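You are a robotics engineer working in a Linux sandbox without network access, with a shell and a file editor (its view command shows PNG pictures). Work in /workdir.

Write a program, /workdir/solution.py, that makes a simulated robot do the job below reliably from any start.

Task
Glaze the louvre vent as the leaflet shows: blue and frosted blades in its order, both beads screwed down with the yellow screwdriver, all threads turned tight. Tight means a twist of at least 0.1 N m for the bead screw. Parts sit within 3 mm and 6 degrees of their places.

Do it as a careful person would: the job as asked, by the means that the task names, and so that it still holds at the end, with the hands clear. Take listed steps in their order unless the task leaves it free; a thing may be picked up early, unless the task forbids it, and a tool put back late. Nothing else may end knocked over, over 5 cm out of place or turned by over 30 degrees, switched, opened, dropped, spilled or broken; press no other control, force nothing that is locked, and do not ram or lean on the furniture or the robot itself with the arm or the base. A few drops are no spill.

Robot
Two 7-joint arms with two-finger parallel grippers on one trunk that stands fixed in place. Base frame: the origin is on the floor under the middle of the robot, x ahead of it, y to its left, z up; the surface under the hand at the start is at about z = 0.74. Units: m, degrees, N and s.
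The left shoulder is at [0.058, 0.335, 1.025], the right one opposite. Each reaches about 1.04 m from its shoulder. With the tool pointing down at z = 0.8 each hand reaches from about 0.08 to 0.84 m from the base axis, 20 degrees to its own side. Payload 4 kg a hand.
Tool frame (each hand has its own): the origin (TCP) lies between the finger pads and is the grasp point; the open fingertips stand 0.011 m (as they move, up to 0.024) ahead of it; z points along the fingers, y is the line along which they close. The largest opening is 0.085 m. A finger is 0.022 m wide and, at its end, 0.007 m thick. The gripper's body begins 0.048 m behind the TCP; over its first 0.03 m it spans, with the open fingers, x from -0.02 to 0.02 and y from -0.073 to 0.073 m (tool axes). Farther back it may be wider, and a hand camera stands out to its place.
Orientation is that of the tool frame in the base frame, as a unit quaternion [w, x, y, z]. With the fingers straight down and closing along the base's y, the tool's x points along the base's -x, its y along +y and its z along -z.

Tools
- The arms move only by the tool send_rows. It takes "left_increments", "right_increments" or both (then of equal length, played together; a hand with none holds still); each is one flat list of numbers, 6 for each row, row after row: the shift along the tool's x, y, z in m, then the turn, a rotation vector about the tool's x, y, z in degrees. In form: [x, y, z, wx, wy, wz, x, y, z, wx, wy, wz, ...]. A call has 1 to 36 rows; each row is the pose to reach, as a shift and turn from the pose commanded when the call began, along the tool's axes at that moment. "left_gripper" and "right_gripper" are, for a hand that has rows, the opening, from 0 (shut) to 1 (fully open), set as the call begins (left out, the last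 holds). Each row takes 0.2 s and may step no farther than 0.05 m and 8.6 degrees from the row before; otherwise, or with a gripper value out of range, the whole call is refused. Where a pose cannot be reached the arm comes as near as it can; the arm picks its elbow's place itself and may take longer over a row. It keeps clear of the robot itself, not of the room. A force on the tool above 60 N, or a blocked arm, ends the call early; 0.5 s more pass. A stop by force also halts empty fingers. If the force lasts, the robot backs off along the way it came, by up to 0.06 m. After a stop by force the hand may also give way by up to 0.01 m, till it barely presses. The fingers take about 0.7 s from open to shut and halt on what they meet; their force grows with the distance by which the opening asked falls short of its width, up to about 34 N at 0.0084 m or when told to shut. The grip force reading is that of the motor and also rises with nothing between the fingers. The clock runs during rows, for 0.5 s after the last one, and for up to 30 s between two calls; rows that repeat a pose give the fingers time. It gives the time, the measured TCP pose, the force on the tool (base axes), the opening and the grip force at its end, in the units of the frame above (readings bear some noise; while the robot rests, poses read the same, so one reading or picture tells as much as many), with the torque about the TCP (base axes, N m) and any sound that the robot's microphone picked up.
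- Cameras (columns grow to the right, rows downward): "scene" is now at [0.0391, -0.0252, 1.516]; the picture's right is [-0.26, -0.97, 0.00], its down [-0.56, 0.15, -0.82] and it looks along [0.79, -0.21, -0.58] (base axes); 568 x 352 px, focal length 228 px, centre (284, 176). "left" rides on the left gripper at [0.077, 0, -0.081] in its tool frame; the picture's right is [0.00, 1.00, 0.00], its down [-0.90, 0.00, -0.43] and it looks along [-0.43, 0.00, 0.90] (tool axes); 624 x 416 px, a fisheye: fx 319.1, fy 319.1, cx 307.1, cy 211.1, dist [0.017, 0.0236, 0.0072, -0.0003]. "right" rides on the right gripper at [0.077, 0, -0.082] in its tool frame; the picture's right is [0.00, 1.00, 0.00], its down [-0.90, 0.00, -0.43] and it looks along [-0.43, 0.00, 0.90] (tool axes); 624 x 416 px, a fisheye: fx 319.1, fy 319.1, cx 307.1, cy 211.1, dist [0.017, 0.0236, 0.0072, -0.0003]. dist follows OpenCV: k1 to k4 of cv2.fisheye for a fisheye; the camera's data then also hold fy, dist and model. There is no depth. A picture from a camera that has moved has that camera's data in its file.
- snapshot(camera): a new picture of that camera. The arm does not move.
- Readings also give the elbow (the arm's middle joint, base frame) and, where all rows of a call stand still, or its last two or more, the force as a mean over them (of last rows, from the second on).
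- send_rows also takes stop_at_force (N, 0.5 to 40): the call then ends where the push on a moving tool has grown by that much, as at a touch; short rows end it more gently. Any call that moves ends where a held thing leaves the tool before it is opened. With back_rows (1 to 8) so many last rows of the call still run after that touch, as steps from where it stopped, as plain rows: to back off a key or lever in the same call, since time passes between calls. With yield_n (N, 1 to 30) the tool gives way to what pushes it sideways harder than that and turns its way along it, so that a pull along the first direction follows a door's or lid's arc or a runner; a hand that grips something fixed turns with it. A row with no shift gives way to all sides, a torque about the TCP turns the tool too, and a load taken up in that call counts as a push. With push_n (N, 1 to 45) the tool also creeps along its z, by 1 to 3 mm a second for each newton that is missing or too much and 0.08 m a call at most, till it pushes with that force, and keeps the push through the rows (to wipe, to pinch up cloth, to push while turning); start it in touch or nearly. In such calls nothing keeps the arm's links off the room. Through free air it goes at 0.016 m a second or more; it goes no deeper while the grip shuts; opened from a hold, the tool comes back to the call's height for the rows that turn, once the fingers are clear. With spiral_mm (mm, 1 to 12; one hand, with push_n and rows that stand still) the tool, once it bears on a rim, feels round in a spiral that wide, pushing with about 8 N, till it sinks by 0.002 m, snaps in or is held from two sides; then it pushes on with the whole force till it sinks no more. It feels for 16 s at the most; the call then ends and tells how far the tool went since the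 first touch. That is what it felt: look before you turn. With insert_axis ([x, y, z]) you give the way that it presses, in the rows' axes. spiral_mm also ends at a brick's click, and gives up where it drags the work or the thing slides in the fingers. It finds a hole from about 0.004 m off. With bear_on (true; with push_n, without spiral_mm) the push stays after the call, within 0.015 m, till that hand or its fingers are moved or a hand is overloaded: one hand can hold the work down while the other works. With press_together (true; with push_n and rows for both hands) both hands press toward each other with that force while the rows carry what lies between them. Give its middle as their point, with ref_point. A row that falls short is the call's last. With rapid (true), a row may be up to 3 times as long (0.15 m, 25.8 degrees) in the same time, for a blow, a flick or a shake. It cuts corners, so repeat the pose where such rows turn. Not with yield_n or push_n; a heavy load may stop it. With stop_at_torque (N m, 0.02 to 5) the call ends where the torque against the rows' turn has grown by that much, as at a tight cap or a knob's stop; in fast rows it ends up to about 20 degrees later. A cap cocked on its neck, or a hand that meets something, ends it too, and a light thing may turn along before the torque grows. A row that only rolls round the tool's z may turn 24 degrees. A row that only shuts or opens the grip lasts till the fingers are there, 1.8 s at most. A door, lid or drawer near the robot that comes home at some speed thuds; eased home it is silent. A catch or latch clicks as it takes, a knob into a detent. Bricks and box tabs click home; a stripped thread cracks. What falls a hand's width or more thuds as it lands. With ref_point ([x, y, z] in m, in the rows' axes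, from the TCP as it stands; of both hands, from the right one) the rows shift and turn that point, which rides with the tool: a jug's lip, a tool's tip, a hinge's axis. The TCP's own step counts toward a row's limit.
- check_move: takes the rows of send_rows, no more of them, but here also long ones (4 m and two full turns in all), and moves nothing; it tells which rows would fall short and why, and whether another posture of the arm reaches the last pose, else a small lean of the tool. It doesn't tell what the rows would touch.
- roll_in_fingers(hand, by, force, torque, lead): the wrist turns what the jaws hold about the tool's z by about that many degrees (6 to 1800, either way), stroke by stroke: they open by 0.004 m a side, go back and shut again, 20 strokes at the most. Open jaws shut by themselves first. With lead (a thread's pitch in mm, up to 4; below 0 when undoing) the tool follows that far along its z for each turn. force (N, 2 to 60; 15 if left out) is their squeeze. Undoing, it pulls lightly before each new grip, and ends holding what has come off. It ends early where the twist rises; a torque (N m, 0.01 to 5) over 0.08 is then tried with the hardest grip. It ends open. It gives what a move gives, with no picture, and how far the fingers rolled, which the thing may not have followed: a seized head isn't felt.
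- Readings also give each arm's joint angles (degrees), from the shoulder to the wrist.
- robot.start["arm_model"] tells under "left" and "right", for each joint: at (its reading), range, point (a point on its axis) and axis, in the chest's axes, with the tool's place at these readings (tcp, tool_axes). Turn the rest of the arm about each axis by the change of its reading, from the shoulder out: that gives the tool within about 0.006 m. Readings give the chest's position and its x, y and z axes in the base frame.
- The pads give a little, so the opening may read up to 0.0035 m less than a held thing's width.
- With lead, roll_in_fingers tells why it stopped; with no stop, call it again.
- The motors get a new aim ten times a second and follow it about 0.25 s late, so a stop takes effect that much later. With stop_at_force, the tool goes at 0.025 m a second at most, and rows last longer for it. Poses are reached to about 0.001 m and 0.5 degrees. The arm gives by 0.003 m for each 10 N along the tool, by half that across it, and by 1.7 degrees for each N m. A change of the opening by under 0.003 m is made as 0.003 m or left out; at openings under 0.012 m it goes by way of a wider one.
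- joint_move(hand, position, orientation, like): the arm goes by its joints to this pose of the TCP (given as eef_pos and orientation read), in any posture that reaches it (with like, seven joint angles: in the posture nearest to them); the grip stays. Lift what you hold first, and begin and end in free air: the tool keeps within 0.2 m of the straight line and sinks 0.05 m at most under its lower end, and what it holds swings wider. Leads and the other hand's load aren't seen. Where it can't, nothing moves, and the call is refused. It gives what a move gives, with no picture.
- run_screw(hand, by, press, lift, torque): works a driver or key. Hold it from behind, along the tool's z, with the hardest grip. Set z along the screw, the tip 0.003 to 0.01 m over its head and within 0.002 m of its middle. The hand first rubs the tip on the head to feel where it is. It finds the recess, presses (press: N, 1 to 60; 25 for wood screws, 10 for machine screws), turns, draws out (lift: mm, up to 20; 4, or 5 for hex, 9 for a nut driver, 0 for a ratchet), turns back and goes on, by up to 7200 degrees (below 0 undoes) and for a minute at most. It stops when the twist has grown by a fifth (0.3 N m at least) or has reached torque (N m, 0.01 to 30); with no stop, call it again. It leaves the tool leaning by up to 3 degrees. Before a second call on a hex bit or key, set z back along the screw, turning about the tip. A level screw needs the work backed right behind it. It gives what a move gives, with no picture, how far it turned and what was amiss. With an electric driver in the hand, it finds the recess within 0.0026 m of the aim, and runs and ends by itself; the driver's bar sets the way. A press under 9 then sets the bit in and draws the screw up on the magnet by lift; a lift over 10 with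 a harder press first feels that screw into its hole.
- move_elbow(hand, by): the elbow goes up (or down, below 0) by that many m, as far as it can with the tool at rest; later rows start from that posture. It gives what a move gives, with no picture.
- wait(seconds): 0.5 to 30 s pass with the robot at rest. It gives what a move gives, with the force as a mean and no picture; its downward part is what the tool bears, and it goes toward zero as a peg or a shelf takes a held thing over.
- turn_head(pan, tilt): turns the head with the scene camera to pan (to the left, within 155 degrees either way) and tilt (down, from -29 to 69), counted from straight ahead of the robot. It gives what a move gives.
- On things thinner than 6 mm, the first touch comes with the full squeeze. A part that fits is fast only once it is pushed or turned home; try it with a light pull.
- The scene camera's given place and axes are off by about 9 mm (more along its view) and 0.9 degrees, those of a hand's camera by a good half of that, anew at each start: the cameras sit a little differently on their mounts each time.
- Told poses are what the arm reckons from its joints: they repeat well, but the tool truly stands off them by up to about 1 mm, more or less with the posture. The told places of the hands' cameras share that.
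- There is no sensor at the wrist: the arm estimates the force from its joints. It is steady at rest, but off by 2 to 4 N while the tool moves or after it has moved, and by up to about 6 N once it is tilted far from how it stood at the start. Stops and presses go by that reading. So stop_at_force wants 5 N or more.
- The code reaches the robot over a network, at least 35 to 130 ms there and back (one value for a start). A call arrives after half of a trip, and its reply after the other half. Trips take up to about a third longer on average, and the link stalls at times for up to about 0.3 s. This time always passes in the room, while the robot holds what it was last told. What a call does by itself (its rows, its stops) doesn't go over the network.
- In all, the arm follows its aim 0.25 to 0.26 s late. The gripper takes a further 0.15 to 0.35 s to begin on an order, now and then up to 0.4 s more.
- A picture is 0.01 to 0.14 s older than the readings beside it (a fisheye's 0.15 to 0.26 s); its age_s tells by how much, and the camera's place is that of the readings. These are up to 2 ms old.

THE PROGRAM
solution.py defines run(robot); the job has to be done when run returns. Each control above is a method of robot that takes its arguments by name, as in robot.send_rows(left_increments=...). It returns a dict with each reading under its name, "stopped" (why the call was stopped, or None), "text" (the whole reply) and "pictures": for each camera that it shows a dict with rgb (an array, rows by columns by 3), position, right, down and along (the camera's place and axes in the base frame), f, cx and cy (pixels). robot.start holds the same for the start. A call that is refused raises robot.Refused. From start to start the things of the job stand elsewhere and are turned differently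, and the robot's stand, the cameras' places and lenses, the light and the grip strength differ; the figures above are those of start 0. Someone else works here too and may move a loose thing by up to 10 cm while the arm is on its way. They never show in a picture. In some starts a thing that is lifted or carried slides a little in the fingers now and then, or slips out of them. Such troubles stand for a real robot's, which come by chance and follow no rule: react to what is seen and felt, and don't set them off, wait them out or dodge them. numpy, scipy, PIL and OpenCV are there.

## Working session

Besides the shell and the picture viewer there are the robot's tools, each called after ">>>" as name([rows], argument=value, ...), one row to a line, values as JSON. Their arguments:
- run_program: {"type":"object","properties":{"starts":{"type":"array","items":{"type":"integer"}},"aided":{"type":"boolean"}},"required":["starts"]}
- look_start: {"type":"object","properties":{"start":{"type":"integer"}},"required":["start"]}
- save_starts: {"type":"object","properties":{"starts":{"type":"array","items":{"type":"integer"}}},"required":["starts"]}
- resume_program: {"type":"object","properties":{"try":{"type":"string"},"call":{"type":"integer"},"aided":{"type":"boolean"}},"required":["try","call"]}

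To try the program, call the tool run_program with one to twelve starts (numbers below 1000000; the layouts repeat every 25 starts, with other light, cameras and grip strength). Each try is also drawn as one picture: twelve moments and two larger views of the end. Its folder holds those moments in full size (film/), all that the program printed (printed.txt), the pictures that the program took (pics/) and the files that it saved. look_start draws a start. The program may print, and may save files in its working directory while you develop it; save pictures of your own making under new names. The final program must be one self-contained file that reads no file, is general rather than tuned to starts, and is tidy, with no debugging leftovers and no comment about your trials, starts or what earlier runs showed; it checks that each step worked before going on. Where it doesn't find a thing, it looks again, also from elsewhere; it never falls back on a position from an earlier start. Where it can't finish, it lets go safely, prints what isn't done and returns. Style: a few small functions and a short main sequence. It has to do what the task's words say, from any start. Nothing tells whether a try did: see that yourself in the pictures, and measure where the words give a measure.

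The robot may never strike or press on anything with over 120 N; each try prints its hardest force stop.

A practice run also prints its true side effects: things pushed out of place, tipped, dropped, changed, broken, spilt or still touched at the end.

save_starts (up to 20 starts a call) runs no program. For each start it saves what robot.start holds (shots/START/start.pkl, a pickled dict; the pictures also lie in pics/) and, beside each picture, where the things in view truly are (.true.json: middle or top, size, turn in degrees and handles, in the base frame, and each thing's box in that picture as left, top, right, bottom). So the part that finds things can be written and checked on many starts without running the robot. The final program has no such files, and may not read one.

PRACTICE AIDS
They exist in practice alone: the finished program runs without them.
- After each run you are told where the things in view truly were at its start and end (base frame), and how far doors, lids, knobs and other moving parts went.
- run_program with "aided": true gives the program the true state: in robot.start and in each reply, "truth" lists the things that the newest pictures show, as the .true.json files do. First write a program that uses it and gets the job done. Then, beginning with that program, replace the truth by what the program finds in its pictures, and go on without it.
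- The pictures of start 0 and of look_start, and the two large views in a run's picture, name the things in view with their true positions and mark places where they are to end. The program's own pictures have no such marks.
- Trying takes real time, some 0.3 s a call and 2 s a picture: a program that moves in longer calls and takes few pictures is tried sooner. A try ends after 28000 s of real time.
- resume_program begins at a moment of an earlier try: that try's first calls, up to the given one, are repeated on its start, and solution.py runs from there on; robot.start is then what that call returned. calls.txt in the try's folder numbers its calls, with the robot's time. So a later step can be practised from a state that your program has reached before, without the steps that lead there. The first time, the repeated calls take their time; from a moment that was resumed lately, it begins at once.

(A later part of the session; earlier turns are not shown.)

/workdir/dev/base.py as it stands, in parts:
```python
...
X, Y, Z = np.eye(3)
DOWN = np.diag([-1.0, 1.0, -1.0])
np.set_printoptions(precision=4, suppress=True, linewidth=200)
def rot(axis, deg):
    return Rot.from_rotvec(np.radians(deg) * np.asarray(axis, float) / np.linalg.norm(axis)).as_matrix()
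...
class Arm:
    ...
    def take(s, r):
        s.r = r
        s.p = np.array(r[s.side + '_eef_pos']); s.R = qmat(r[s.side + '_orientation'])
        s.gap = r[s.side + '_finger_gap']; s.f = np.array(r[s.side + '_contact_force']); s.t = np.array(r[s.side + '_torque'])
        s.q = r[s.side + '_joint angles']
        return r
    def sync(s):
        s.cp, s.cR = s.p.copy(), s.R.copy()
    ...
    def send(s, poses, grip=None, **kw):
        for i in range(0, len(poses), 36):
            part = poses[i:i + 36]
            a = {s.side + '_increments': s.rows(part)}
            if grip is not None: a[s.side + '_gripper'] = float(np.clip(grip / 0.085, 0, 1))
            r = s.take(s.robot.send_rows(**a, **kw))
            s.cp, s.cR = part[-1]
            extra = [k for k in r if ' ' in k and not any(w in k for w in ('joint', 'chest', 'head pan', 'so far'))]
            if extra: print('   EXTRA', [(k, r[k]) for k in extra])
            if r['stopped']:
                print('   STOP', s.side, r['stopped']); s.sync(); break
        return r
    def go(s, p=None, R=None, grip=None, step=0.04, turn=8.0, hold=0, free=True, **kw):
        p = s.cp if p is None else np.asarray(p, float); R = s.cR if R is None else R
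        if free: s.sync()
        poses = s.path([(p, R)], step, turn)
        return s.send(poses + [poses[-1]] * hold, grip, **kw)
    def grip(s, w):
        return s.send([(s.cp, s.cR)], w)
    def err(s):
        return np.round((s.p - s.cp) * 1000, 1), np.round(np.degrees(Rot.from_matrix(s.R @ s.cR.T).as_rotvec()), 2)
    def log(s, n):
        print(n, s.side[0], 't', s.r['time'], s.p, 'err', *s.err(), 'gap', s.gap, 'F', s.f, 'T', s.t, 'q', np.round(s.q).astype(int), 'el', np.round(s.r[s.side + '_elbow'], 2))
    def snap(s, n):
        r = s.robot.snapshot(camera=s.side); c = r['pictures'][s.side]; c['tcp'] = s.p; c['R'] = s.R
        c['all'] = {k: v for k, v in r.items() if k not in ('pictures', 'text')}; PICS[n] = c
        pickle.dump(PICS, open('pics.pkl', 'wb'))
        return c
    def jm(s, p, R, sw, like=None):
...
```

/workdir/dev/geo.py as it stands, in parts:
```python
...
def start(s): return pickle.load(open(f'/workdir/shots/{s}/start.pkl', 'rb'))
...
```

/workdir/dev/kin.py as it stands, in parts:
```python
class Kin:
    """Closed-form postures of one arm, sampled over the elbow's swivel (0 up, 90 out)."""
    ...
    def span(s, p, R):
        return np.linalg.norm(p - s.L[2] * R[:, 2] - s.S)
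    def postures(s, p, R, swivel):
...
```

```bash
cd /workdir/dev; cat > fk.py <<'E'
from geo import *
from scipy.spatial.transform import Rotation as Rot
class FK:
    def __init__(s, start, side):
        m = start['arm_model'][side]
        c = np.array(start['chest position'])
        s.at = np.radians(m['at']); s.lim = np.radians(m['range'])
        s.pt = np.array(m['point']) + c
        s.ax = np.array(m['axis']); s.ax /= np.linalg.norm(s.ax, axis=1)[:, None]
        s.tcp = m['tcp'] + c
        s.R = Rot.from_matrix(np.array(m['tool_axes']).T).as_matrix()
    def fk(s, q):
        R, t, pts, axs = np.eye(3), np.zeros(3), [], []
        steps = Rot.from_rotvec(s.ax * (q - s.at)[:, None]).as_matrix()
        for p, a, S in zip(s.pt, s.ax, steps):
            pts.append(R @ p + t); axs.append(R @ a)
            t = t + R @ (p - S @ p); R = R @ S
        return R @ s.tcp + t, R @ s.R, np.array(pts), np.array(axs)
    def follow(s,q,p1,R1,w=np.ones(7),n=25):
        q=np.radians(q); p0,R0,_,_=s.fk(q); v=Rot.from_matrix(R1@R0.T).as_rotvec()
        for k in list(range(1,n+1))+[n,n]:
            p=p0+(p1-p0)*k/n; R=Rot.from_rotvec(v*k/n).as_matrix()@R0
            tp,tR,pts,axs=s.fk(q)
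            e=np.r_[p-tp,0.3*Rot.from_matrix(R@tR.T).as_rotvec()]
            J=np.vstack([np.cross(axs,tp-pts).T,0.3*axs.T])
            q=q+(J/w).T@np.linalg.solve((J/w)@J.T+1e-5*np.eye(6),e)
        return np.degrees(q)
E
python3 - <<'E'
from fk import *
import re
np.set_printoptions(precision=0,suppress=True,linewidth=150)
K=FK(start(0),'right')
qs=[]
for l in open('../runs/007_start0/printed.txt'):
    m=re.match(r'(\w+) r t .* q \[(.*?)\]',l)
    if m: qs.append((m[1],np.array(m[2].split(),float)))
for (a,q0),(b,q1) in list(zip(qs,qs[1:]))[:7]:
    p,R,_,_=K.fk(np.radians(q1)); print(a,b,q0,q1,K.follow(q0,p,R))
qs=[[-18.2, 33.3, -60.5, 79.1, 28.8, 83.9, 138.8],[0.9, 46.9, -48.8, 60.9, 47.6, 70.3, 134.9],[7.4, 61.4, -44.1, 37.6, 51.8, 68.7, 145.0],[22.6, 70.5, -44.5, 4.7, 43.5, 105.7, 154.1],[10.0, 63.7, -50.1, 47.6, 43.9, 82.8, 135.3],[22.7, 77.9, -46.0, 1.8, 45.8, 100.4, 156.2],[-28.4, 50.5, -54.0, 84.3, 42.8, 66.9, 147.6]]
for q0,q1 in zip(qs,qs[1:]):
    p,R,_,_=K.fk(np.radians(q1)); print(np.array(q0),np.array(q1),K.follow(q0,p,R))
E
```

```text
home before [-14.  36. -50.  87.  44.  56. 132.] [-43. 103. -92. 104.  40.  12. 152.] [-43. 101. -90. 104.  30.  11. 161.]
before taken [-43. 103. -92. 104.  40.  12. 152.] [-36. 100. -89. 104.  40.   3. 150.] [-36. 100. -89. 104.  40.   3. 150.]
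taken pre [-36. 100. -89. 104.  40.   3. 150.] [-16.  65. -60.  77.  40.  28. 136.] [-16.  65. -59.  77.  39.  28. 137.]
pre in [-16.  65. -60.  77.  40.  28. 136.] [ -7.  70. -53.  75.  42.  20. 132.] [ -7.  70. -53.  75.  42.  20. 132.]
in out [ -7.  70. -53.  75.  42.  20. 132.] [-14.  66. -59.  77.  40.  26. 135.] [-14.  66. -59.  77.  40.  26. 135.]
out before [-14.  66. -59.  77.  40.  26. 135.] [-43. 103. -92. 104.  40.  12. 152.] [-43. 103. -92. 104.  39.  12. 153.]
before taken [-43. 103. -92. 104.  40.  12. 152.] [-36. 100. -89. 104.  41.   3. 149.] [-36. 100. -89. 104.  40.   3. 150.]
[-18.  33. -60.  79.  29.  84. 139.] [  1.  47. -49.  61.  48.  70. 135.] [  1.  47. -50.  61.  48.  71. 135.]
[  1.  47. -49.  61.  48.  70. 135.] [  7.  61. -44.  38.  52.  69. 145.] [  7.  62. -45.  38.  53.  69. 145.]
[  7.  61. -44.  38.  52.  69. 145.] [ 23.  70. -44.   5.  44. 106. 154.] [ 23.  71. -46.   5.  45. 106. 154.]
[ 23.  70. -44.   5.  44. 106. 154.] [ 10.  64. -50.  48.  44.  83. 135.] [ 11.  63. -47.  48.  41.  82. 136.]
[ 10.  64. -50.  48.  44.  83. 135.] [ 23.  78. -46.   2.  46. 100. 156.] [ 23.  78. -47.   2.  47. 100. 156.]
[ 23.  78. -46.   2.  46. 100. 156.] [-28.  50. -54.  84.  43.  67. 148.] [-28.  50. -54.  84.  43.  67. 148.]
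```

```bash
cd /workdir; python3 - <<'E'
s=open('dev/base.py').read()
s=s.replace("('joint', 'chest', 'head pan', 'so far')","('joint', 'chest', 'head pan', 'so far', 'mean force', 'stopped in')")
s=s.replace("DOWN = np.diag([-1.0, 1.0, -1.0])","DOWN = np.diag([1.0, -1.0, -1.0])")
s=s.replace("print('   STOP', s.side, r['stopped']); s.sync(); break","print('   STOP', s.side, r['stopped'][:150]); s.sync()\n                if not kw: raise RuntimeError('stop')\n                break")
s=s.replace("print(n, s.side[0], 't', s.r['time'], s.p, 'err', *s.err(), 'gap', s.gap, 'F', s.f, 'T', s.t, 'q', np.round(s.q).astype(int), 'el', np.round(s.r[s.side + '_elbow'], 2))",
"""f = lambda v, k=1, d=1: ','.join(f'{x * k:.{d}f}' for x in v)
        print(n, s.side[0], f"t{s.r['time']:.0f} p", f(s.p, 1000), 'e', f(s.err()[0]), f'g{s.gap * 1000:.1f} F', f(s.f), 'T', f(s.t, 1, 2), 'q', f(s.q, 1, 0), 'el', f(s.r[s.side + '_elbow'], 1, 2))""")
open('dev/base.py','w').write(s)
E
cat > dev/e3.py <<'E'
def run(robot):
    L, R = Arm(robot, 'left', robot.start), Arm(robot, 'right', robot.start)
    B = np.array([0.695, -0.05, 0.755]); F = B + [0.025, 0, 0]
    T = rot(Y, -20) @ DOWN
    u = rot(X, 40) @ -Z
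    L.jm(B + [-0.1, 0.25, 0.25], T, -10); L.log('home')
    R.jm(F + [-0.1, -0.15, 0.25], T, 30); R.log('home')
    for slot, k in enumerate([1, 0, 3, 2, 5, 4]):
        lg = slot in (0, 5)
        top = B + [0, 0.21 + 0.036 * k, 0.07]
        L.jm(top + [0, 0, 0.12], T, -10)
        L.go(top + [0, 0, 0.07], T, grip=0.02, hold=1)
        L.snap(f'over{slot}')
        L.go(top + [0, 0, -0.002], T, step=0.02); L.grip(0); lg and L.log('gripped')
        L.go(top + [0, 0, 0.13], T, step=0.02)
        if slot < 2: L.snap(f'lifted{slot}')
        H = np.array([B[0] - 0.05, B[1] + 0.08, 0.96])
        L.jm(H + [0, 0.033, 0], rot(X, -90) @ T, -10); lg and L.log('offer')
        R.go(H + [0, -0.09, 0], rot(X, 90) @ T, grip=0.03, hold=1); lg and R.log('before')
        if slot < 2: R.snap(f'before{slot}')
        R.go(H + [0, -0.033, 0], step=0.02); R.grip(0); R.log('taken')
        L.grip(0.03); L.go(H + [0, 0.11, 0])
        seat = F + [0, 0.1 - 0.04 * slot, 0.0355] - u * 0.033
        R.go(seat - u * 0.085, rot(X, 40) @ T); lg and R.log('pre')
        L.go(seat + [-0.035, 0.09, 0.17], grip=0.085, hold=1); lg and L.log('watch')
        L.snap(f'watch{slot}'); R.snap(f'own{slot}')
        R.go(seat + u * 0.003, step=0.005, stop_at_force=8); R.log('in'); print('   short by', (seat - R.p) @ u)
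        R.grip(0.014); R.go(seat - u * 0.07, step=0.02)
        if slot in (0, 5): L.snap(f'done{slot}')
        L.go(H + [0, 0.11, 0.03])
    R.go(F + [-0.05, 0, 0.2], T, grip=0.085, hold=1); R.snap('end')
E
cat dev/base.py dev/kin.py dev/e3.py > solution.py
```

```text
(no output)
```

>>> run_program(starts=[0])

```text
start 0: the program crashed; ended at 138 s after 74 calls; force stops 0; side effects: louvre blade3 is still touched; picture: runs/008_start0/film.png
truly, at the start (base frame, m): blue blade middle [0.695, 0.196, 0.79], turned -90.0 degrees; frosted blade middle [0.695, 0.16, 0.79], turned -90.0 degrees; frosted blade middle [0.695, 0.268, 0.79], turned -90.0 degrees; blue blade middle [0.695, 0.232, 0.79], turned -90.0 degrees; frosted blade middle [0.695, 0.34, 0.79], turned -90.0 degrees; blue blade middle [0.695, 0.304, 0.79], turned -90.0 degrees; glazing bead middle [0.695, -0.265, 0.768], turned 0.0 degrees; glazing bead middle [0.695, -0.325, 0.768], turned 0.0 degrees; bead screw middle [0.579, -0.15, 0.764], turned -162.0 degrees; bead screw middle [0.524, -0.329, 0.749], turned -6.0 degrees; louvre frame middle [0.72, -0.05, 0.79], turned -90.0 degrees; louvre job board middle [0.695, -0.05, 0.755], turned -90.0 degrees; cross screwdriver middle [0.74, -0.41, 0.77], turned 0.0 degrees
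truly, at the end (base frame, m): blue blade middle [0.72, 0.05, 0.789], turned 90.0 degrees; frosted blade middle [0.72, 0.01, 0.789], turned 90.0 degrees; frosted blade middle [0.719, -0.03, 0.789], turned 90.0 degrees; blue blade middle [0.695, 0.231, 0.921], turned -90.0 degrees; frosted blade middle [0.695, 0.34, 0.79], turned -90.0 degrees; blue blade middle [0.695, 0.304, 0.79], turned -90.0 degrees; glazing bead middle [0.695, -0.265, 0.768], turned 0.0 degrees; glazing bead middle [0.695, -0.325, 0.768], turned 0.0 degrees; bead screw middle [0.579, -0.15, 0.764], turned -162.0 degrees; bead screw middle [0.524, -0.329, 0.749], turned -6.0 degrees; louvre frame middle [0.72, -0.05, 0.79], turned -90.0 degrees; louvre job board middle [0.695, -0.05, 0.755], turned -90.0 degrees; cross screwdriver middle [0.74, -0.41, 0.77], turned 0.0 degrees; louvre leaflet middle [1.081, -0.314, 0.873], turned -92.0 degrees
4 el 0.28,-0.39,1.38
gripped l t24 p 694.6,195.7,822.8 e -0.4,-0.3,-0.2 g4.8 F 0.1,0.4,0.7 T 0.07,0.15,0.04 q 20,46,11,84,-6,31,-9 el 0.35,0.23,1.31
offer l t33 p 645.6,63.2,959.9 e 0.6,0.2,-0.1 g4.8 F -0.8,-0.2,-1.1 T 0.03,0.01,-0.05 q 3,58,9,99,-109,89,66 el 0.42,0.32,1.25
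before r t36 p 645.1,-60.2,961.0 e 0.1,-0.2,1.0 g30.0 F -2.1,-1.0,0.6 T -0.01,0.12,-0.02 q -41,103,-91,97,22,15,-9 el 0.36,-0.61,0.94
taken r t39 p 644.6,-3.2,959.7 e -0.4,-0.2,-0.3 g4.8 F -3.6,0.1,2.4 T -0.18,0.04,-0.32 q -34,102,-90,97,21,7,-9 el 0.39,-0.57,0.95
pre r t43 p 720.1,-25.4,880.1 e 0.1,0.4,-0.8 g4.8 F -1.7,-1.4,0.3 T 0.13,-0.21,0.17 q -12,61,-51,77,21,24,-31 el 0.41,-0.42,1.24
watch l t44 p 685.3,119.1,985.8 e 0.3,0.3,0.0 g85.3 F -0.4,-1.2,-0.7 T -0.07,0.28,0.13 q -2,58,10,90,-105,91,57 el 0.42,0.35,1.25
in r t49 p 720.1,29.8,814.4 e 0.1,-0.9,0.9 g4.8 F -3.6,-3.6,1.2 T -0.17,-0.09,0.15 q -4,66,-45,76,21,16,-33 el 0.44,-0.36,1.20
   short by -0.001707228093788277
taken r t75 p 644.7,-3.1,959.6 e -0.3,-0.1,-0.4 g4.8 F -2.7,-0.6,0.6 T -0.09,0.03,-0.14 q -34,102,-90,97,21,7,-10 el 0.39,-0.57,0.95
in r t85 p 719.5,-11.5,814.7 e -0.5,-2.2,1.2 g4.8 F -6.2,-3.6,3.8 T 0.00,-0.26,0.08 q -9,66,-46,79,20,16,-29 el 0.43,-0.40,1.20
   short by -0.0006417908682601083
taken r t112 p 645.0,-2.2,959.6 e 0.0,0.8,-0.4 g5.2 F -3.5,-0.3,0.9 T 0.07,-0.03,-0.25 q -34,101,-89,97,15,7,-4 el 0.40,-0.57,0.95
in r t122 p 720.6,-49.3,813.4 e 0.6,-0.0,-0.1 g4.8 F 0.8,0.1,-1.3 T 0.10,-0.14,0.04 q -14,66,-48,80,18,18,-23 el 0.43,-0.43,1.20
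   short by -0.003051781385625144
Traceback (most recent call last):
  File "solution.py", line 136, in run
    L.jm(H + [0, 0.033, 0], rot(X, -90) @ T, -10); lg and L.log('offer')
    ~~~~^^^^^^^^^^^^^^^^^^^^^^^^^^^^^^^^^^^^^^^^^
  File "solution.py", line 80, in jm
    r = s.take(s.robot.joint_move(hand=s.side, position=[float(v) for v in p], orientation=mquat(R), like=[float(v) for v in q]))
               ~~~~~~~~~~~~~~~~~~^^^^^^^^^^^^^^^^^^^^^^^^^^^^^^^^^^^^^^^^^^^^^^^^^^^^^^^^^^^^^^^^^^^^^^^^^^^^^^^^^^^^^^^^^^^^^^^
Refused: it found no way there; nothing moved
```

```bash
cd /workdir/dev; cat > sim1.py <<'E'
from fk import *
exec(open('base.py').read()); exec(open('kin.py').read())
np.set_printoptions(precision=2,suppress=True,linewidth=170)
d=start(0); FKs={s:FK(d,s) for s in ('left','right')}; Ks={s:Kin(d,s) for s in ('left','right')}
def post(side,p,R,sw,sign=1):
    Q,E,S=Ks[side].postures(np.array(p),R,np.array([float(sw)]))
    Q=[q for q in Q if q[1]>0 and q[5]*sign>0]
    return FKs[side].follow(Q[0],np.array(p),R,n=2)
def track(side,q,p,R,n=5):
    K=FKs[side]; p0,R0,_,_=K.fk(np.radians(q)); v=Rot.from_matrix(R@R0.T).as_rotvec(); out=[]
    for k in range(1,n+1):
        q=K.follow(q,p0+(p-p0)*k/n,Rot.from_rotvec(v*k/n).as_matrix()@R0,n=5); out.append((q,K.fk(np.radians(q))[2][3]))
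    return out
if __name__=='__main__':
  for tau in (20,8):
   for sw in (-30,-50):
    for bx,by in ((0.695,-0.15),(0.745,-0.1),(0.745,0.05)):
        B=np.array([bx,by,0.755]); T=rot(Y,-tau)@DOWN
        q=post('left',B+[-0.05,0.25,0.2],T,sw); log=[]
        for slot,k in enumerate([1,0,3,2,5,4]):
            top=B+[0,0.21+0.036*k,0.07]; H=np.array([0.62,by+0.05,0.96]); seat=B+[0.025,0.08-0.04*slot,0.06]
            for p,R in ((top+[0,0,0.07],T),(top,T),(top+[0,0,0.12],T),(H+[0,0.033,0],rot(X,-90)@T),(seat+[-0.035,0.09,0.17],rot(X,-90)@T)):
                o=track('left',q,p,R); q=o[-1][0]; log+=o
        Q=np.array([l[0] for l in log]); E=np.array([l[1] for l in log])
        print(tau,sw,bx,by,'wallgap %.2f'%(by+0.58-E[:,1].max()),'E',E.min(0),E.max(0),'qmin',Q.min(0).round(),'qmax',Q.max(0).round())
E
python3 sim1.py; python3 - <<'E'
import pickle,cv2,numpy as np
P=pickle.load(open('/workdir/runs/008_start0/pics.pkl','rb'))
ims=[P[k]['rgb'][:,:,::-1] for k in ['over0','lifted1','before1','own1','watch1','watch2']]
cv2.imwrite('/tmp/m.png',np.vstack([np.hstack(ims[0:2]),np.hstack(ims[2:4]),np.hstack(ims[4:6])]))
E
```

```text
20 -30 0.695 -0.15 wallgap 0.08 E [0.25 0.08 1.23] [0.41 0.35 1.36] qmin [  -2.   37.  -10.   64. -125.   38.   -8.] qmax [ 49.  61.  48. 102. -28.  78.  76.]
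20 -30 0.745 -0.1 wallgap 0.10 E [0.3  0.11 1.21] [0.43 0.38 1.35] qmin [  -7.   40.  -11.   56. -119.   44.   -3.] qmax [ 39.  63.  50. 104. -29.  83.  76.]
20 -30 0.745 0.05 wallgap 0.19 E [0.32 0.18 1.21] [0.43 0.44 1.34] qmin [ -16.   40.    1.   65. -111.   43.   17.] qmax [ 28.  64.  52. 103. -37.  95.  69.]
20 -50 0.695 -0.15 wallgap 0.19 E [0.24 0.03 1.21] [0.41 0.24 1.33] qmin [  15.   43.   18.   64. -135.   51.    3.] qmax [ 58.  64.  71. 102. -49.  93.  64.]
20 -50 0.745 -0.1 wallgap 0.20 E [0.29 0.06 1.19] [0.43 0.28 1.32] qmin [   8.   45.   17.   56. -130.   54.    6.] qmax [ 47.  66.  71. 104. -50.  97.  66.]
20 -50 0.745 0.05 wallgap 0.25 E [0.33 0.12 1.2 ] [0.44 0.38 1.31] qmin [  -6.   46.   20.   65. -119.   55.   26.] qmax [ 36.  65.  70. 103. -57. 106.  66.]
8 -30 0.695 -0.15 wallgap 0.08 E [0.3 0.1 1.2] [0.43 0.35 1.33] qmin [  -2.   43.   -9.   42. -107.   59.  -11.] qmax [ 40.  66.  44.  89. -27.  81.  62.]
8 -30 0.745 -0.1 wallgap 0.10 E [0.35 0.14 1.17] [0.45 0.38 1.31] qmin [  -7.   47.  -10.   28. -104.   65.  -10.] qmax [ 30.  70.  46.  91. -28.  88.  62.]
8 -30 0.745 0.05 wallgap 0.17 E [0.36 0.2  1.16] [0.45 0.46 1.31] qmin [-18.  47.  -2.  42. -98.  64.   8.] qmax [ 21.  72.  48.  89. -30.  97.  59.]
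8 -50 0.695 -0.15 wallgap 0.16 E [0.3  0.06 1.19] [0.43 0.27 1.3 ] qmin [  10.   49.   16.   43. -121.   69.   -5.] qmax [ 47.  67.  66.  90. -46.  96.  57.]
8 -50 0.745 -0.1 wallgap 0.16 E [0.35 0.11 1.16] [0.45 0.32 1.29] qmin [   3.   50.   14.   28. -117.   74.   -6.] qmax [ 37.  71.  65.  91. -47.  99.  59.]
8 -50 0.745 0.05 wallgap 0.22 E [0.37 0.16 1.15] [0.45 0.41 1.28] qmin [ -10.   51.   18.   42. -109.   72.   14.] qmax [ 27.  72.  64.  89. -49. 108.  59.]
```

View /tmp/m.png

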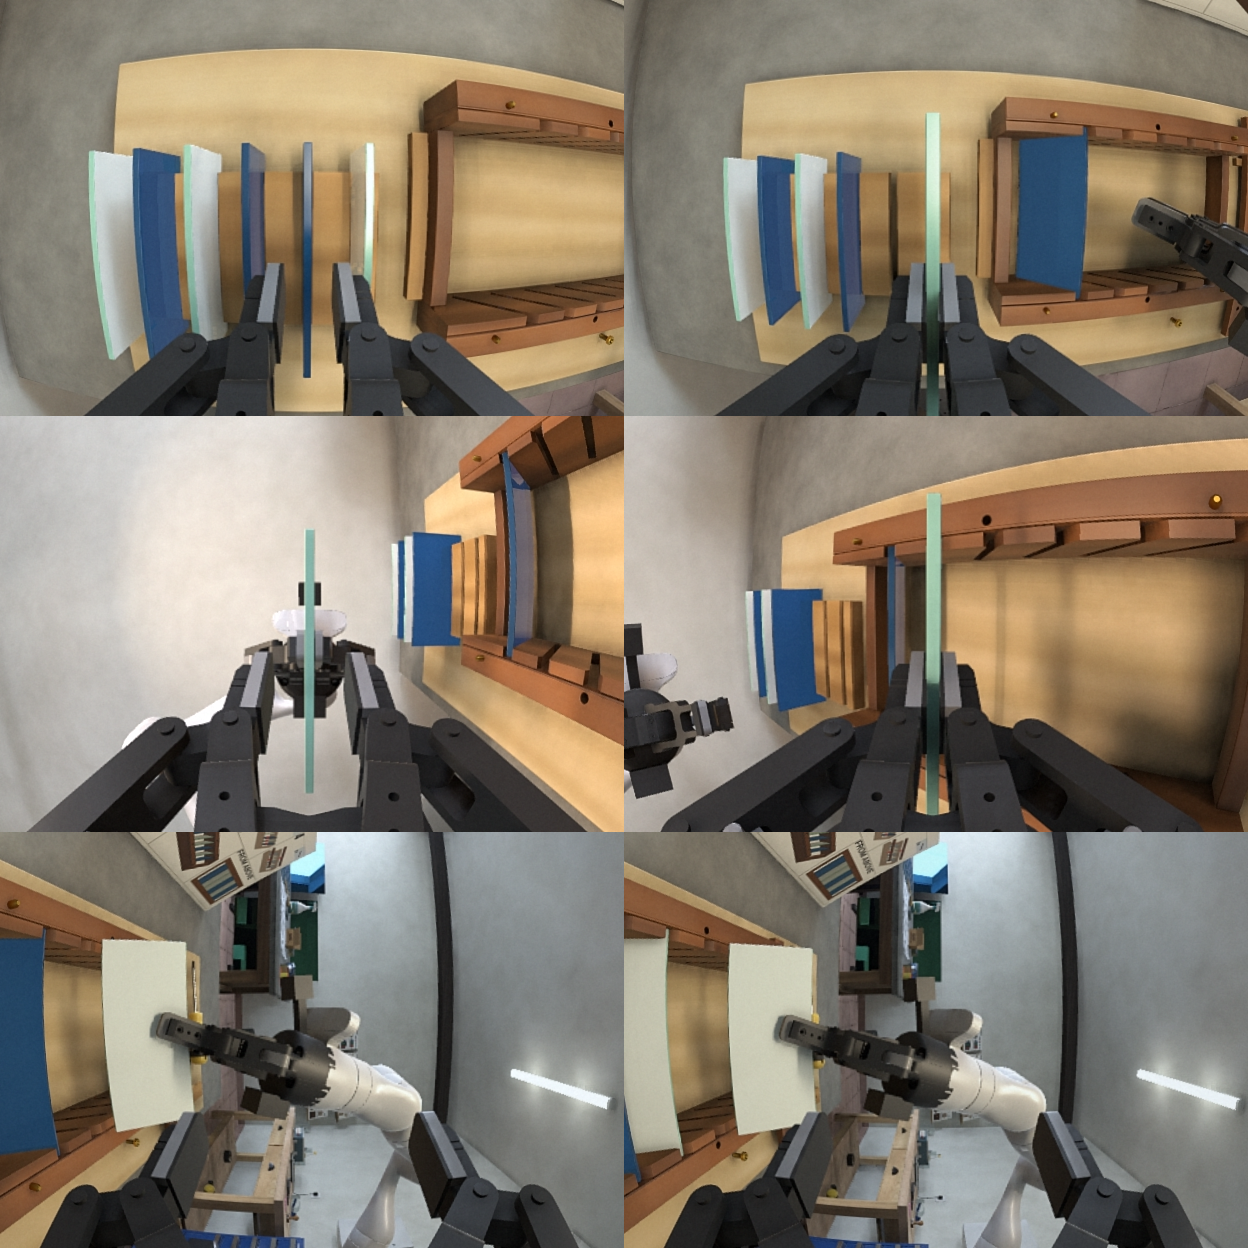

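```bash
cd /workdir/dev; cat > sim2.py <<'E'
from sim1 import *
K=Ks['right']
for al in (70,62):
 for sw in (20,50,80):
  for sx,sy in ((0.638,-0.15),(0.688,0.05),(0.802,-0.15),(0.852,0.05)):
    R0=rot(Y,-al)@DOWN; grip=np.array([sx,sy,0.834+0.155]); g=np.array([0,0,0.013])
    az=np.degrees(np.arctan2(sy+0.335,sx-0.06))
    pose=lambda a:(grip-rot(Z,az+a)@R0@g,rot(Z,az+a)@R0)
    q=post('right',*pose(0),sw); log=[]; a0=0
    for a in [47]+[-47,47]*12:
        for b in np.linspace(a0,a,13)[1:]:
            q=FKs['right'].follow(q,*pose(b),n=2); log.append((q,FKs['right'].fk(np.radians(q))[2][3]))
        a0=a
    Q=np.array([l[0] for l in log]); E=np.array([l[1] for l in log])
    print(al,sw,sx,sy,'span %.3f'%K.span(*pose(47)),'E',E.min(0),E.max(0),'qmin',Q.min(0).round(),'qmax',Q.max(0).round(),'dq',np.abs(np.diff(Q,axis=0)).max().round())
E
python3 sim2.py | sed 's/\. / /g; s/  */ /g'
```

```text
70 20 0.638 -0.15 span 0.464 E [ 0.26 -0.67 1.04] [ 0.34 -0.18 1.39] qmin [ -53 30 -100 102 94 -33 -232.] qmax [ 35 89 -16 132 300 88 -138.] dq 67.0
70 20 0.688 0.05 span 0.579 E [ 0.22 -0.51 1.03] [ 0.45 -0.05 1.36] qmin [ -24 37 -102 76 79 -40 -246.] qmax [ 60 90 15 108 303 68 -122.] dq 42.0
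70 20 0.802 -0.15 span 0.605 E [ 0.03 -0.6 0.63] [0.46 0.06 1.44] qmin [-539 -159 -279 68 77 -124 -250.] qmax [ 41 89 16 301 305 124 -87.] dq 473.0
70 20 0.852 0.05 span 0.714 E [ 0.2 -0.42 1.03] [0.48 0.05 1.29] qmin [ -11 51 -93 27 23 -86 -239.] qmax [ 70 89 115 78 215 63 -76.] dq 86.0
70 50 0.638 -0.15 span 0.464 E [ 0.26 -0.67 1.03] [ 0.41 -0.17 1.39] qmin [ -53 30 -101 102 94 -34 -225.] qmax [ 36 90 -15 132 289 108 -103.] dq 53.0
70 50 0.688 0.05 span 0.579 E [ 0.23 -0.51 1.01] [ 0.48 -0.06 1.36] qmin [ -24 38 -107 76 82 -115 -276.] qmax [ 57 93 9 108 334 95 -98.] dq 38.0
70 50 0.802 -0.15 span 0.605 E [ 0.27 -0.6 1.02] [ 0.43 -0.09 1.35] qmin [ -38 40 -104 68 69 -43 -246.] qmax [ 49 91 31 103 296 92 -97.] dq 42.0
70 50 0.852 0.05 span 0.714 E [ 0.4 -0.48 1.02] [ 0.48 -0.11 1.24] qmin [ -19 60 -118 27 55 -60 -100.] qmax [ 34 92 -17 75 156 85 62.] dq 65.0
70 80 0.638 -0.15 span 0.464 E [ 0.21 -0.68 0.99] [ 0.48 -0.18 1.39] qmin [ -58 31 -108 102 -85 -86 -117.] qmax [ 33 95 -20 132 150 136 41.] dq 63.0
70 80 0.688 0.05 span 0.579 E [ 0.21 -0.5 1.08] [ 0.47 -0.05 1.36] qmin [ -23 37 -94 76 -101 -57 -99.] qmax [ 60 83 15 108 151 113 57.] dq 37.0
70 80 0.802 -0.15 span 0.605 E [ 0.29 -0.6 0.96] [ 0.48 -0.1 1.35] qmin [ -39 40 -121 68 61 -92 -295.] qmax [ 43 99 21 103 352 112 40.] dq 120.0
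70 80 0.852 0.05 span 0.714 E [ 0.41 -0.46 1.02] [ 0.48 -0.11 1.23] qmin [ -17 61 -119 27 54 -59 -99.] qmax [ 34 92 -19 75 168 83 62.] dq 92.0
62 20 0.638 -0.15 span 0.477 E [ 0.21 -0.65 1.09] [ 0.32 -0.15 1.41] qmin [ -51 23 -99 99 78 -38 -244.] qmax [ 48 81 8 127 305 73 -129.] dq 34.0
62 20 0.688 0.05 span 0.593 E [ 0.09 -0.49 1.09] [0.44 0.08 1.37] qmin [ -21 34 -90 72 59 -45 -214.] qmax [ 87 81 99 103 228 64 -106.] dq 38.0
62 20 0.802 -0.15 span 0.618 E [ 0.23 -0.56 1.01] [0.44 0.05 1.36] qmin [ -35 37 -82 65 30 -108 -217.] qmax [ 66 91 117 99 210 63 -60.] dq 79.0
62 20 0.852 0.05 span 0.727 E [ 0.31 -0.31 1.14] [ 0.46 -0.05 1.3 ] qmin [ 4 50 -24 18 44 -70 -112.] qmax [ 46 74 21 71 140 68 -74.] dq 37.0
62 50 0.638 -0.15 span 0.477 E [ 0.21 -0.65 1.08] [ 0.44 -0.15 1.41] qmin [ -51 23 -102 99 -101 -57 -128.] qmax [ 48 84 7 127 153 116 51.] dq 48.0
62 50 0.688 0.05 span 0.593 E [ 0.36 -0.49 0.97] [ 0.48 -0.18 1.31] qmin [ -22 47 -126 72 60 -45 -110.] qmax [ 26 98 -29 102 154 116 33.] dq 51.0
62 50 0.802 -0.15 span 0.618 E [ 0.29 -0.56 1.15] [ 0.43 -0.13 1.36] qmin [ -34 38 -78 65 67 -48 -155.] qmax [ 38 73 15 97 203 90 -59.] dq 42.0
62 50 0.852 0.05 span 0.727 E [ 0.31 -0.4 1.07] [ 0.48 -0.05 1.3 ] qmin [ -9 50 -107 17 43 -71 -109.] qmax [ 46 85 26 71 121 73 61.] dq 39.0
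62 80 0.638 -0.15 span 0.477 E [ 0.2 -0.65 1.06] [ 0.44 -0.15 1.41] qmin [ -50 23 -104 99 -103 -58 -124.] qmax [ 50 86 11 127 134 115 51.] dq 39.0
62 80 0.688 0.05 span 0.593 E [ 0.36 -0.49 0.99] [ 0.48 -0.17 1.31] qmin [ -22 48 -120 72 58 -44 -112.] qmax [ 29 95 -31 102 149 113 34.] dq 50.0
62 80 0.802 -0.15 span 0.618 E [ 0.23 -0.58 1.04] [0.45 0.03 1.36] qmin [ -36 37 -108 64 -37 -17 -104.] qmax [ 65 89 86 97 133 98 41.] dq 38.0
62 80 0.852 0.05 span 0.727 E [ 0.32 -0.41 1.05] [ 0.48 -0.06 1.3 ] qmin [ -9 49 -118 17 50 -67 -110.] qmax [ 43 87 15 70 139 78 61.] dq 39.0
```

```bash
cd /workdir/dev; sed -i "s/for al in (70,62)/for al in (80,90)/; s/for sw in (20,50,80)/for sw in (0,20)/; s/\*pose(0),sw)/*pose(0),sw,-1)/" sim2.py; python3 sim2.py | sed 's/\. / /g; s/  */ /g'
```

```text
80 0 0.638 -0.15 span 0.455 E [ 0.27 -0.39 1.32] [ 0.35 -0.12 1.36] qmin [-11 38 -6 105 -82 -79 -30.] qmax [ 45 46 5 137 84 -71 30.] dq 17.0
80 0 0.688 0.05 span 0.570 E [ 0.25 -0.32 1.26] [ 0.41 -0.04 1.33] qmin [ 2 43 -11 79 -85 -69 -46.] qmax [ 57 56 6 113 89 -53 45.] dq 17.0
80 0 0.802 -0.15 span 0.596 E [ 0.32 -0.43 1.24] [ 0.41 -0.11 1.32] qmin [-16 45 -16 72 -87 -68 -50.] qmax [ 39 59 8 107 93 -47 50.] dq 18.0
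80 0 0.852 0.05 span 0.704 E [ 0.11 -0.54 0.66] [ 0.48 -0.04 1.27] qmin [ -13 -870 -657 33 -101 -799 -78.] qmax [ 935 77 20 83 1145 -6 941.] dq 1078.0
80 20 0.638 -0.15 span 0.455 E [ 0.29 -0.68 0.82] [ 0.47 -0.2 1.34] qmin [ -55 42 -125 103 -71 -111 -79.] qmax [ 24 119 -30 136 205 142 39.] dq 58.0
80 20 0.688 0.05 span 0.570 E [ 0.31 -0.53 0.91] [ 0.47 -0.09 1.32] qmin [ -27 46 -110 78 -73 -89 -81.] qmax [ 45 106 -19 112 191 119 51.] dq 64.0
80 20 0.802 -0.15 span 0.596 E [ 0.36 -0.61 0.96] [ 0.44 -0.17 1.31] qmin [ -40 47 -108 71 -74 -96 -58.] qmax [ 28 99 -16 106 122 37 65.] dq 58.0
80 20 0.852 0.05 span 0.704 E [ 0.33 -0.49 0.9 ] [ 0.48 -0.05 1.27] qmin [ -22 55 -130 33 -92 -68 -84.] qmax [ 45 109 7 81 201 87 74.] dq 70.0
90 0 0.638 -0.15 span 0.455 E [ 0.33 -0.36 1.27] [ 0.4 -0.12 1.3 ] qmin [ -4 49 -15 105 -73 -97 -25.] qmax [ 39 54 15 137 74 -93 24.] dq 16.0
90 0 0.688 0.05 span 0.569 E [ 0.29 -0.28 1.23] [ 0.42 -0.04 1.29] qmin [ 9 51 -7 80 -72 -82 -39.] qmax [ 52 61 6 113 73 -73 39.] dq 14.0
90 0 0.802 -0.15 span 0.595 E [ 0.36 -0.39 1.21] [ 0.43 -0.12 1.28] qmin [ -9 52 -6 73 -73 -80 -43.] qmax [ 35 63 5 108 74 -68 43.] dq 14.0
90 0 0.852 0.05 span 0.703 E [ 0.35 -0.31 1.11] [ 0.47 -0.04 1.24] qmin [ 4 60 -15 35 -79 -71 -65.] qmax [ 45 78 5 82 87 -49 65.] dq 17.0
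90 20 0.638 -0.15 span 0.455 E [ 0.29 -0.68 0.84] [ 0.48 -0.2 1.29] qmin [ -56 50 -115 103 -59 -139 -29.] qmax [ 22 117 -13 137 114 36 64.] dq 39.0
90 20 0.688 0.05 span 0.569 E [ 0.32 -0.55 0.76] [ 0.47 -0.1 1.27] qmin [ -581 54 -132 -1040 -55 -115 -317.] qmax [ 39 233 -13 113 230 827 68.] dq 1130.0
90 20 0.802 -0.15 span 0.595 E [ 0.36 -0.62 0.76] [ 0.48 -0.19 1.26] qmin [ -42 56 -138 71 -55 -106 -94.] qmax [ 22 129 -22 107 232 113 62.] dq 84.0
90 20 0.852 0.05 span 0.703 E [ 0.38 -0.45 0.8 ] [ 0.48 -0.07 1.23] qmin [ -15 61 -145 34 -64 -82 -78.] qmax [ 41 122 -14 82 233 82 73.] dq 90.0
```

```bash
cd /workdir; cat > dev/e4.py <<'E'
def up(a):
    a.take(a.robot.move_elbow(hand=a.side, by=0.3)); a.sync()
def run(robot):
    L, R = Arm(robot, 'left', robot.start), Arm(robot, 'right', robot.start)
    B = np.array([0.695, -0.05, 0.755]); F = B + [0.025, 0, 0]
    T = rot(Y, -25) @ DOWN
    L.jm(B + [-0.1, 0.28, 0.25], T, -35); L.log('home')
    R.jm(F + [-0.1, -0.22, 0.25], T, 30); R.log('home')
    for side, by, th in ((1, -0.215, 20), (-1, -0.275, 0)):
        c = B + [0, by, 0.008]
        g = c + [-0.0625, 0, 0.0264 + 0.0012]
        R.go(g + [0, 0, 0.05], T, grip=0.045, hold=1); R.snap(f'bead{side}')
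        R.go(g, step=0.02); R.grip(0); R.log('gripped')
        off = T.T @ (c - g)
        R.go(g + [0, 0, 0.11], step=0.02)
        Rp = rot(Y, -th) @ rot(Z, 90) @ T
        tgt = F + [side * 0.082, 0, 0.064 + 0.014 * np.sin(np.radians(th))]
        R.go(tgt + [0, 0, 0.06] - Rp @ off, Rp)
        R.go(tgt + [0, 0, 0.014] - Rp @ off, step=0.02, hold=1); R.snap(f'hover{side}'); R.log('hover')
        R.go(tgt + [0, 0, -0.002] - Rp @ off, step=0.003, stop_at_force=6); R.log('down'); print('  above by', (R.p + R.R @ off - tgt) * 1000)
        R.grip(0.04); R.go(R.p - Rp[:, 2] * 0.04, step=0.02, hold=1); R.snap(f'laid{side}')
        R.go(R.p + [0, 0, 0.05])
    A = rot(Y, -40) @ DOWN
    corner = np.array([-0.011, 0, 0.0245])
    for side, head in ((1, [0.579, -0.15, 0.773]), (-1, [0.524, -0.329, 0.758])):
        head = np.array(head); g = head - [0, 0, 0.009] - A @ corner
        R.go(g + [0, 0, 0.14], A, grip=0.025)
        R.go(g + [0, 0, 0.025], hold=1); R.snap(f'screw{side}'); R.log('over')
        R.go(g, step=0.01); R.grip(0); R.log('gripped')
        R.go(g + [0, 0, 0.13], step=0.03)
        hole = F + [side * 0.082, 0, 0.074]
        Rp = rot(Z, 20) @ A
        tip = A.T @ (head - [0, 0, 0.018] - g)
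        R.go(hole + [0, 0, 0.03] - Rp @ tip, Rp)
        R.go(hole + [0, 0, 0.003] - Rp @ tip, step=0.01, hold=1); R.log('hover'); R.snap(f'shover{side}')
        W = rot(X, -75) @ rot(Y, -25) @ DOWN
        L.go(hole + [-0.035, 0.09, 0.07], W, hold=1); L.log('watch'); L.snap(f'swatch{side}')
        R.go(hole + [0, 0, -0.008] - Rp @ tip, step=0.002, stop_at_force=5); R.log('down'); print('  depth', (R.p + R.R @ tip - hole) * 1000)
        R.grip(0.02); R.go(R.p + [0, 0, 0.03], step=0.02, hold=1); R.snap(f'sin{side}'); L.snap(f'sinl{side}')
        L.go(B + [-0.05, 0.25, 0.2])
        R.go(R.p + [0, 0, 0.04])
    R.go([0.62, -0.41, 0.95], DOWN, grip=0.055); up(R)
    for a in (-90, -180): R.go(R=rot(Z, -a) @ DOWN); R.log('yaw')
    P = rot(Z, 180) @ DOWN
    g = np.array([0.685, -0.41, 0.77 + 0.011])
    R.go(g + [0, 0, 0.08], P, hold=1); R.snap('driver')
    R.go(g, step=0.02); R.grip(0); R.log('gripped')
    R.go(g + [0, 0, 0.1], step=0.03); R.go([0.62, -0.33, 1.02])
    for a in (90, 0): R.go(R=rot(Z, a) @ DOWN); R.log('yaw')
    up(R); R.log('up')
    R.go([0.70, -0.33, 1.03], rot(Y, -90) @ DOWN); R.log('level')
    tip = P.T @ (np.array([0.842, -0.41, 0.77]) - g); print('tip', tip)
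    hole = F + [0.082, 0, 0.074]
    Rp = rot(Z, 21) @ rot(Y, -90) @ DOWN
    R.go(hole + [0, 0, 0.04] - Rp @ tip, Rp); up(R)
    R.go(hole + [0, 0, 0.014] - Rp @ tip, Rp, step=0.01, hold=1); R.log('hover')
    L.go(hole + [-0.035, 0.07, 0.05], W, hold=1); L.snap('dwatch'); L.log('watch')
E
cat dev/base.py dev/kin.py dev/e4.py > solution.py
```

```text
(no output)
```

>>> run_program(starts=[0])

```text
start 0: the program ran to its end; ended at 130 s after 83 calls; force stops 0; side effects: louvre driver is still touched; picture: runs/009_start0/film.png
truly, at the start (base frame, m): blue blade middle [0.695, 0.196, 0.79], turned -90.0 degrees; frosted blade middle [0.695, 0.16, 0.79], turned -90.0 degrees; frosted blade middle [0.695, 0.268, 0.79], turned -90.0 degrees; blue blade middle [0.695, 0.232, 0.79], turned -90.0 degrees; frosted blade middle [0.695, 0.34, 0.79], turned -90.0 degrees; blue blade middle [0.695, 0.304, 0.79], turned -90.0 degrees; glazing bead middle [0.695, -0.265, 0.768], turned 0.0 degrees; glazing bead middle [0.695, -0.325, 0.768], turned 0.0 degrees; bead screw middle [0.579, -0.15, 0.764], turned -162.0 degrees; bead screw middle [0.524, -0.329, 0.749], turned -6.0 degrees; louvre frame middle [0.72, -0.05, 0.79], turned -90.0 degrees; louvre job board middle [0.695, -0.05, 0.755], turned -90.0 degrees; cross screwdriver middle [0.74, -0.41, 0.77], turned 0.0 degrees
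truly, at the end (base frame, m): blue blade middle [0.695, 0.196, 0.79], turned -90.0 degrees; frosted blade middle [0.695, 0.16, 0.79], turned -90.0 degrees; frosted blade middle [0.695, 0.268, 0.79], turned -90.0 degrees; blue blade middle [0.695, 0.232, 0.79], turned -90.0 degrees; frosted blade middle [0.695, 0.34, 0.79], turned -90.0 degrees; blue blade middle [0.695, 0.304, 0.79], turned -90.0 degrees; glazing bead middle [0.802, -0.05, 0.824], turned 90.0 degrees; glazing bead middle [0.638, -0.05, 0.824], turned 90.0 degrees; bead screw middle [0.802, -0.051, 0.828], turned -144.0 degrees; cross screwdriver middle [0.803, -0.048, 0.946], turned 56.0 degrees; louvre frame middle [0.72, -0.05, 0.79], turned -90.0 degrees; louvre job board middle [0.695, -0.05, 0.755], turned -90.0 degrees; louvre leaflet middle [1.081, -0.314, 0.873], turned -92.0 degrees
hover r t62 p 794.3,-51.2,867.7 e -0.8,1.3,0.9 g10.4 F -3.9,0.7,0.7 T -0.23,-0.38,-0.11 q 10,54,-21,73,50,20,-39 el 0.39,-0.28,1.27
watch l t65 p 767.3,40.9,899.8 e 0.3,0.9,0.8 g85.3 F -0.5,-1.1,0.9 T 0.20,0.30,0.20 q 7,64,11,77,-109,69,54 el 0.43,0.29,1.21
down r t67 p 795.6,-53.5,855.2 e 0.5,-1.0,-0.6 g10.4 F -3.6,-0.9,0.7 T 0.02,-0.37,0.13 q 10,55,-21,73,50,19,-39 el 0.40,-0.28,1.27
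  depth [ 0.4021 -0.8196 -8.641 ]
over r t77 p 516.0,-330.0,799.3 e -0.7,-1.0,-0.5 g25.6 F -2.5,2.0,-0.1 T -0.22,-0.38,0.07 q 29,45,41,143,30,-48,-38 el 0.33,-0.19,1.32
gripped r t79 p 516.5,-328.1,775.5 e -0.2,0.9,0.7 g10.8 F -3.4,3.3,0.2 T -0.34,-0.36,-0.19 q 28,50,39,143,27,-53,-38 el 0.35,-0.18,1.29
hover r t85 p 631.1,-52.4,867.0 e -0.0,0.1,0.2 g10.8 F -2.9,0.0,2.0 T -0.10,-0.12,0.06 q 39,38,16,107,40,-5,-51 el 0.26,-0.17,1.36
watch l t86 p 601.5,39.7,898.8 e -1.5,-0.3,-0.2 g85.3 F -0.4,0.8,0.5 T 0.04,0.27,0.15 q 9,54,9,113,-116,77,81 el 0.40,0.28,1.27
   STOP right stopped in row 6 (right hand): the force on the tool changed by as much as was asked; the commanded pose now lies on the row's line, as far along as t
down r t89 p 631.4,-52.9,856.9 e 0.0,0.0,0.0 g10.8 F -1.8,-1.1,1.7 T 0.09,-0.15,0.05 q 40,39,18,108,39,-8,-51 el 0.27,-0.16,1.35
  depth [ 0.267  -0.2091 -6.9275]
yaw r t100 p 620.3,-410.3,950.3 e 0.8,0.0,0.9 g55.5 F -0.8,0.5,-0.9 T -0.06,0.01,0.00 q -28,45,-41,67,29,77,80 el 0.32,-0.47,1.33
yaw r t103 p 619.0,-410.4,948.2 e -0.5,-0.1,-1.2 g55.5 F 0.0,1.2,-0.5 T -0.13,-0.05,0.04 q -34,52,-60,67,43,84,160 el 0.33,-0.52,1.29
gripped r t108 p 684.8,-409.5,780.9 e -0.2,0.5,-0.1 g33.5 F -0.6,-0.7,0.3 T -0.02,0.07,0.26 q -28,69,-53,61,52,72,160 el 0.40,-0.52,1.18
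yaw r t114 p 620.4,-330.4,1020.5 e 0.4,-0.4,0.5 g33.5 F -1.2,0.2,-0.7 T 0.02,-0.02,-0.01 q -19,42,-43,59,27,87,74 el 0.32,-0.43,1.34
yaw r t117 p 620.3,-329.5,1019.4 e 0.3,0.5,-0.6 g33.5 F -1.8,0.6,-0.4 T -0.17,-0.33,0.07 q -10,38,-22,60,14,84,-9 el 0.31,-0.38,1.36
up r t118 p 619.9,-330.0,1019.2 e 0.0,0.0,0.0 g33.5 F -1.8,-0.3,-0.4 T 0.07,-0.27,0.12 q -6,37,-11,60,7,83,-5 el 0.31,-0.36,1.36
level r t122 p 699.9,-329.8,1029.5 e -0.1,0.2,-0.5 g33.5 F -4.6,3.8,-0.2 T -0.01,-0.12,-0.49 q 11,42,16,130,1,-80,-10 el 0.34,-0.28,1.34
tip [-0.157  0.     0.011]
hover r t128 p 792.2,-52.7,1000.3 e 0.5,1.2,0.3 g33.5 F -3.3,1.6,2.8 T -0.22,0.24,-0.20 q 25,52,8,101,0,-64,-6 el 0.36,-0.19,1.28
watch l t129 p 767.3,19.6,879.2 e 0.3,-0.4,0.2 g85.3 F -0.8,-0.5,-0.4 T 0.07,0.10,0.18 q 9,66,10,76,-111,67,56 el 0.44,0.28,1.20
```

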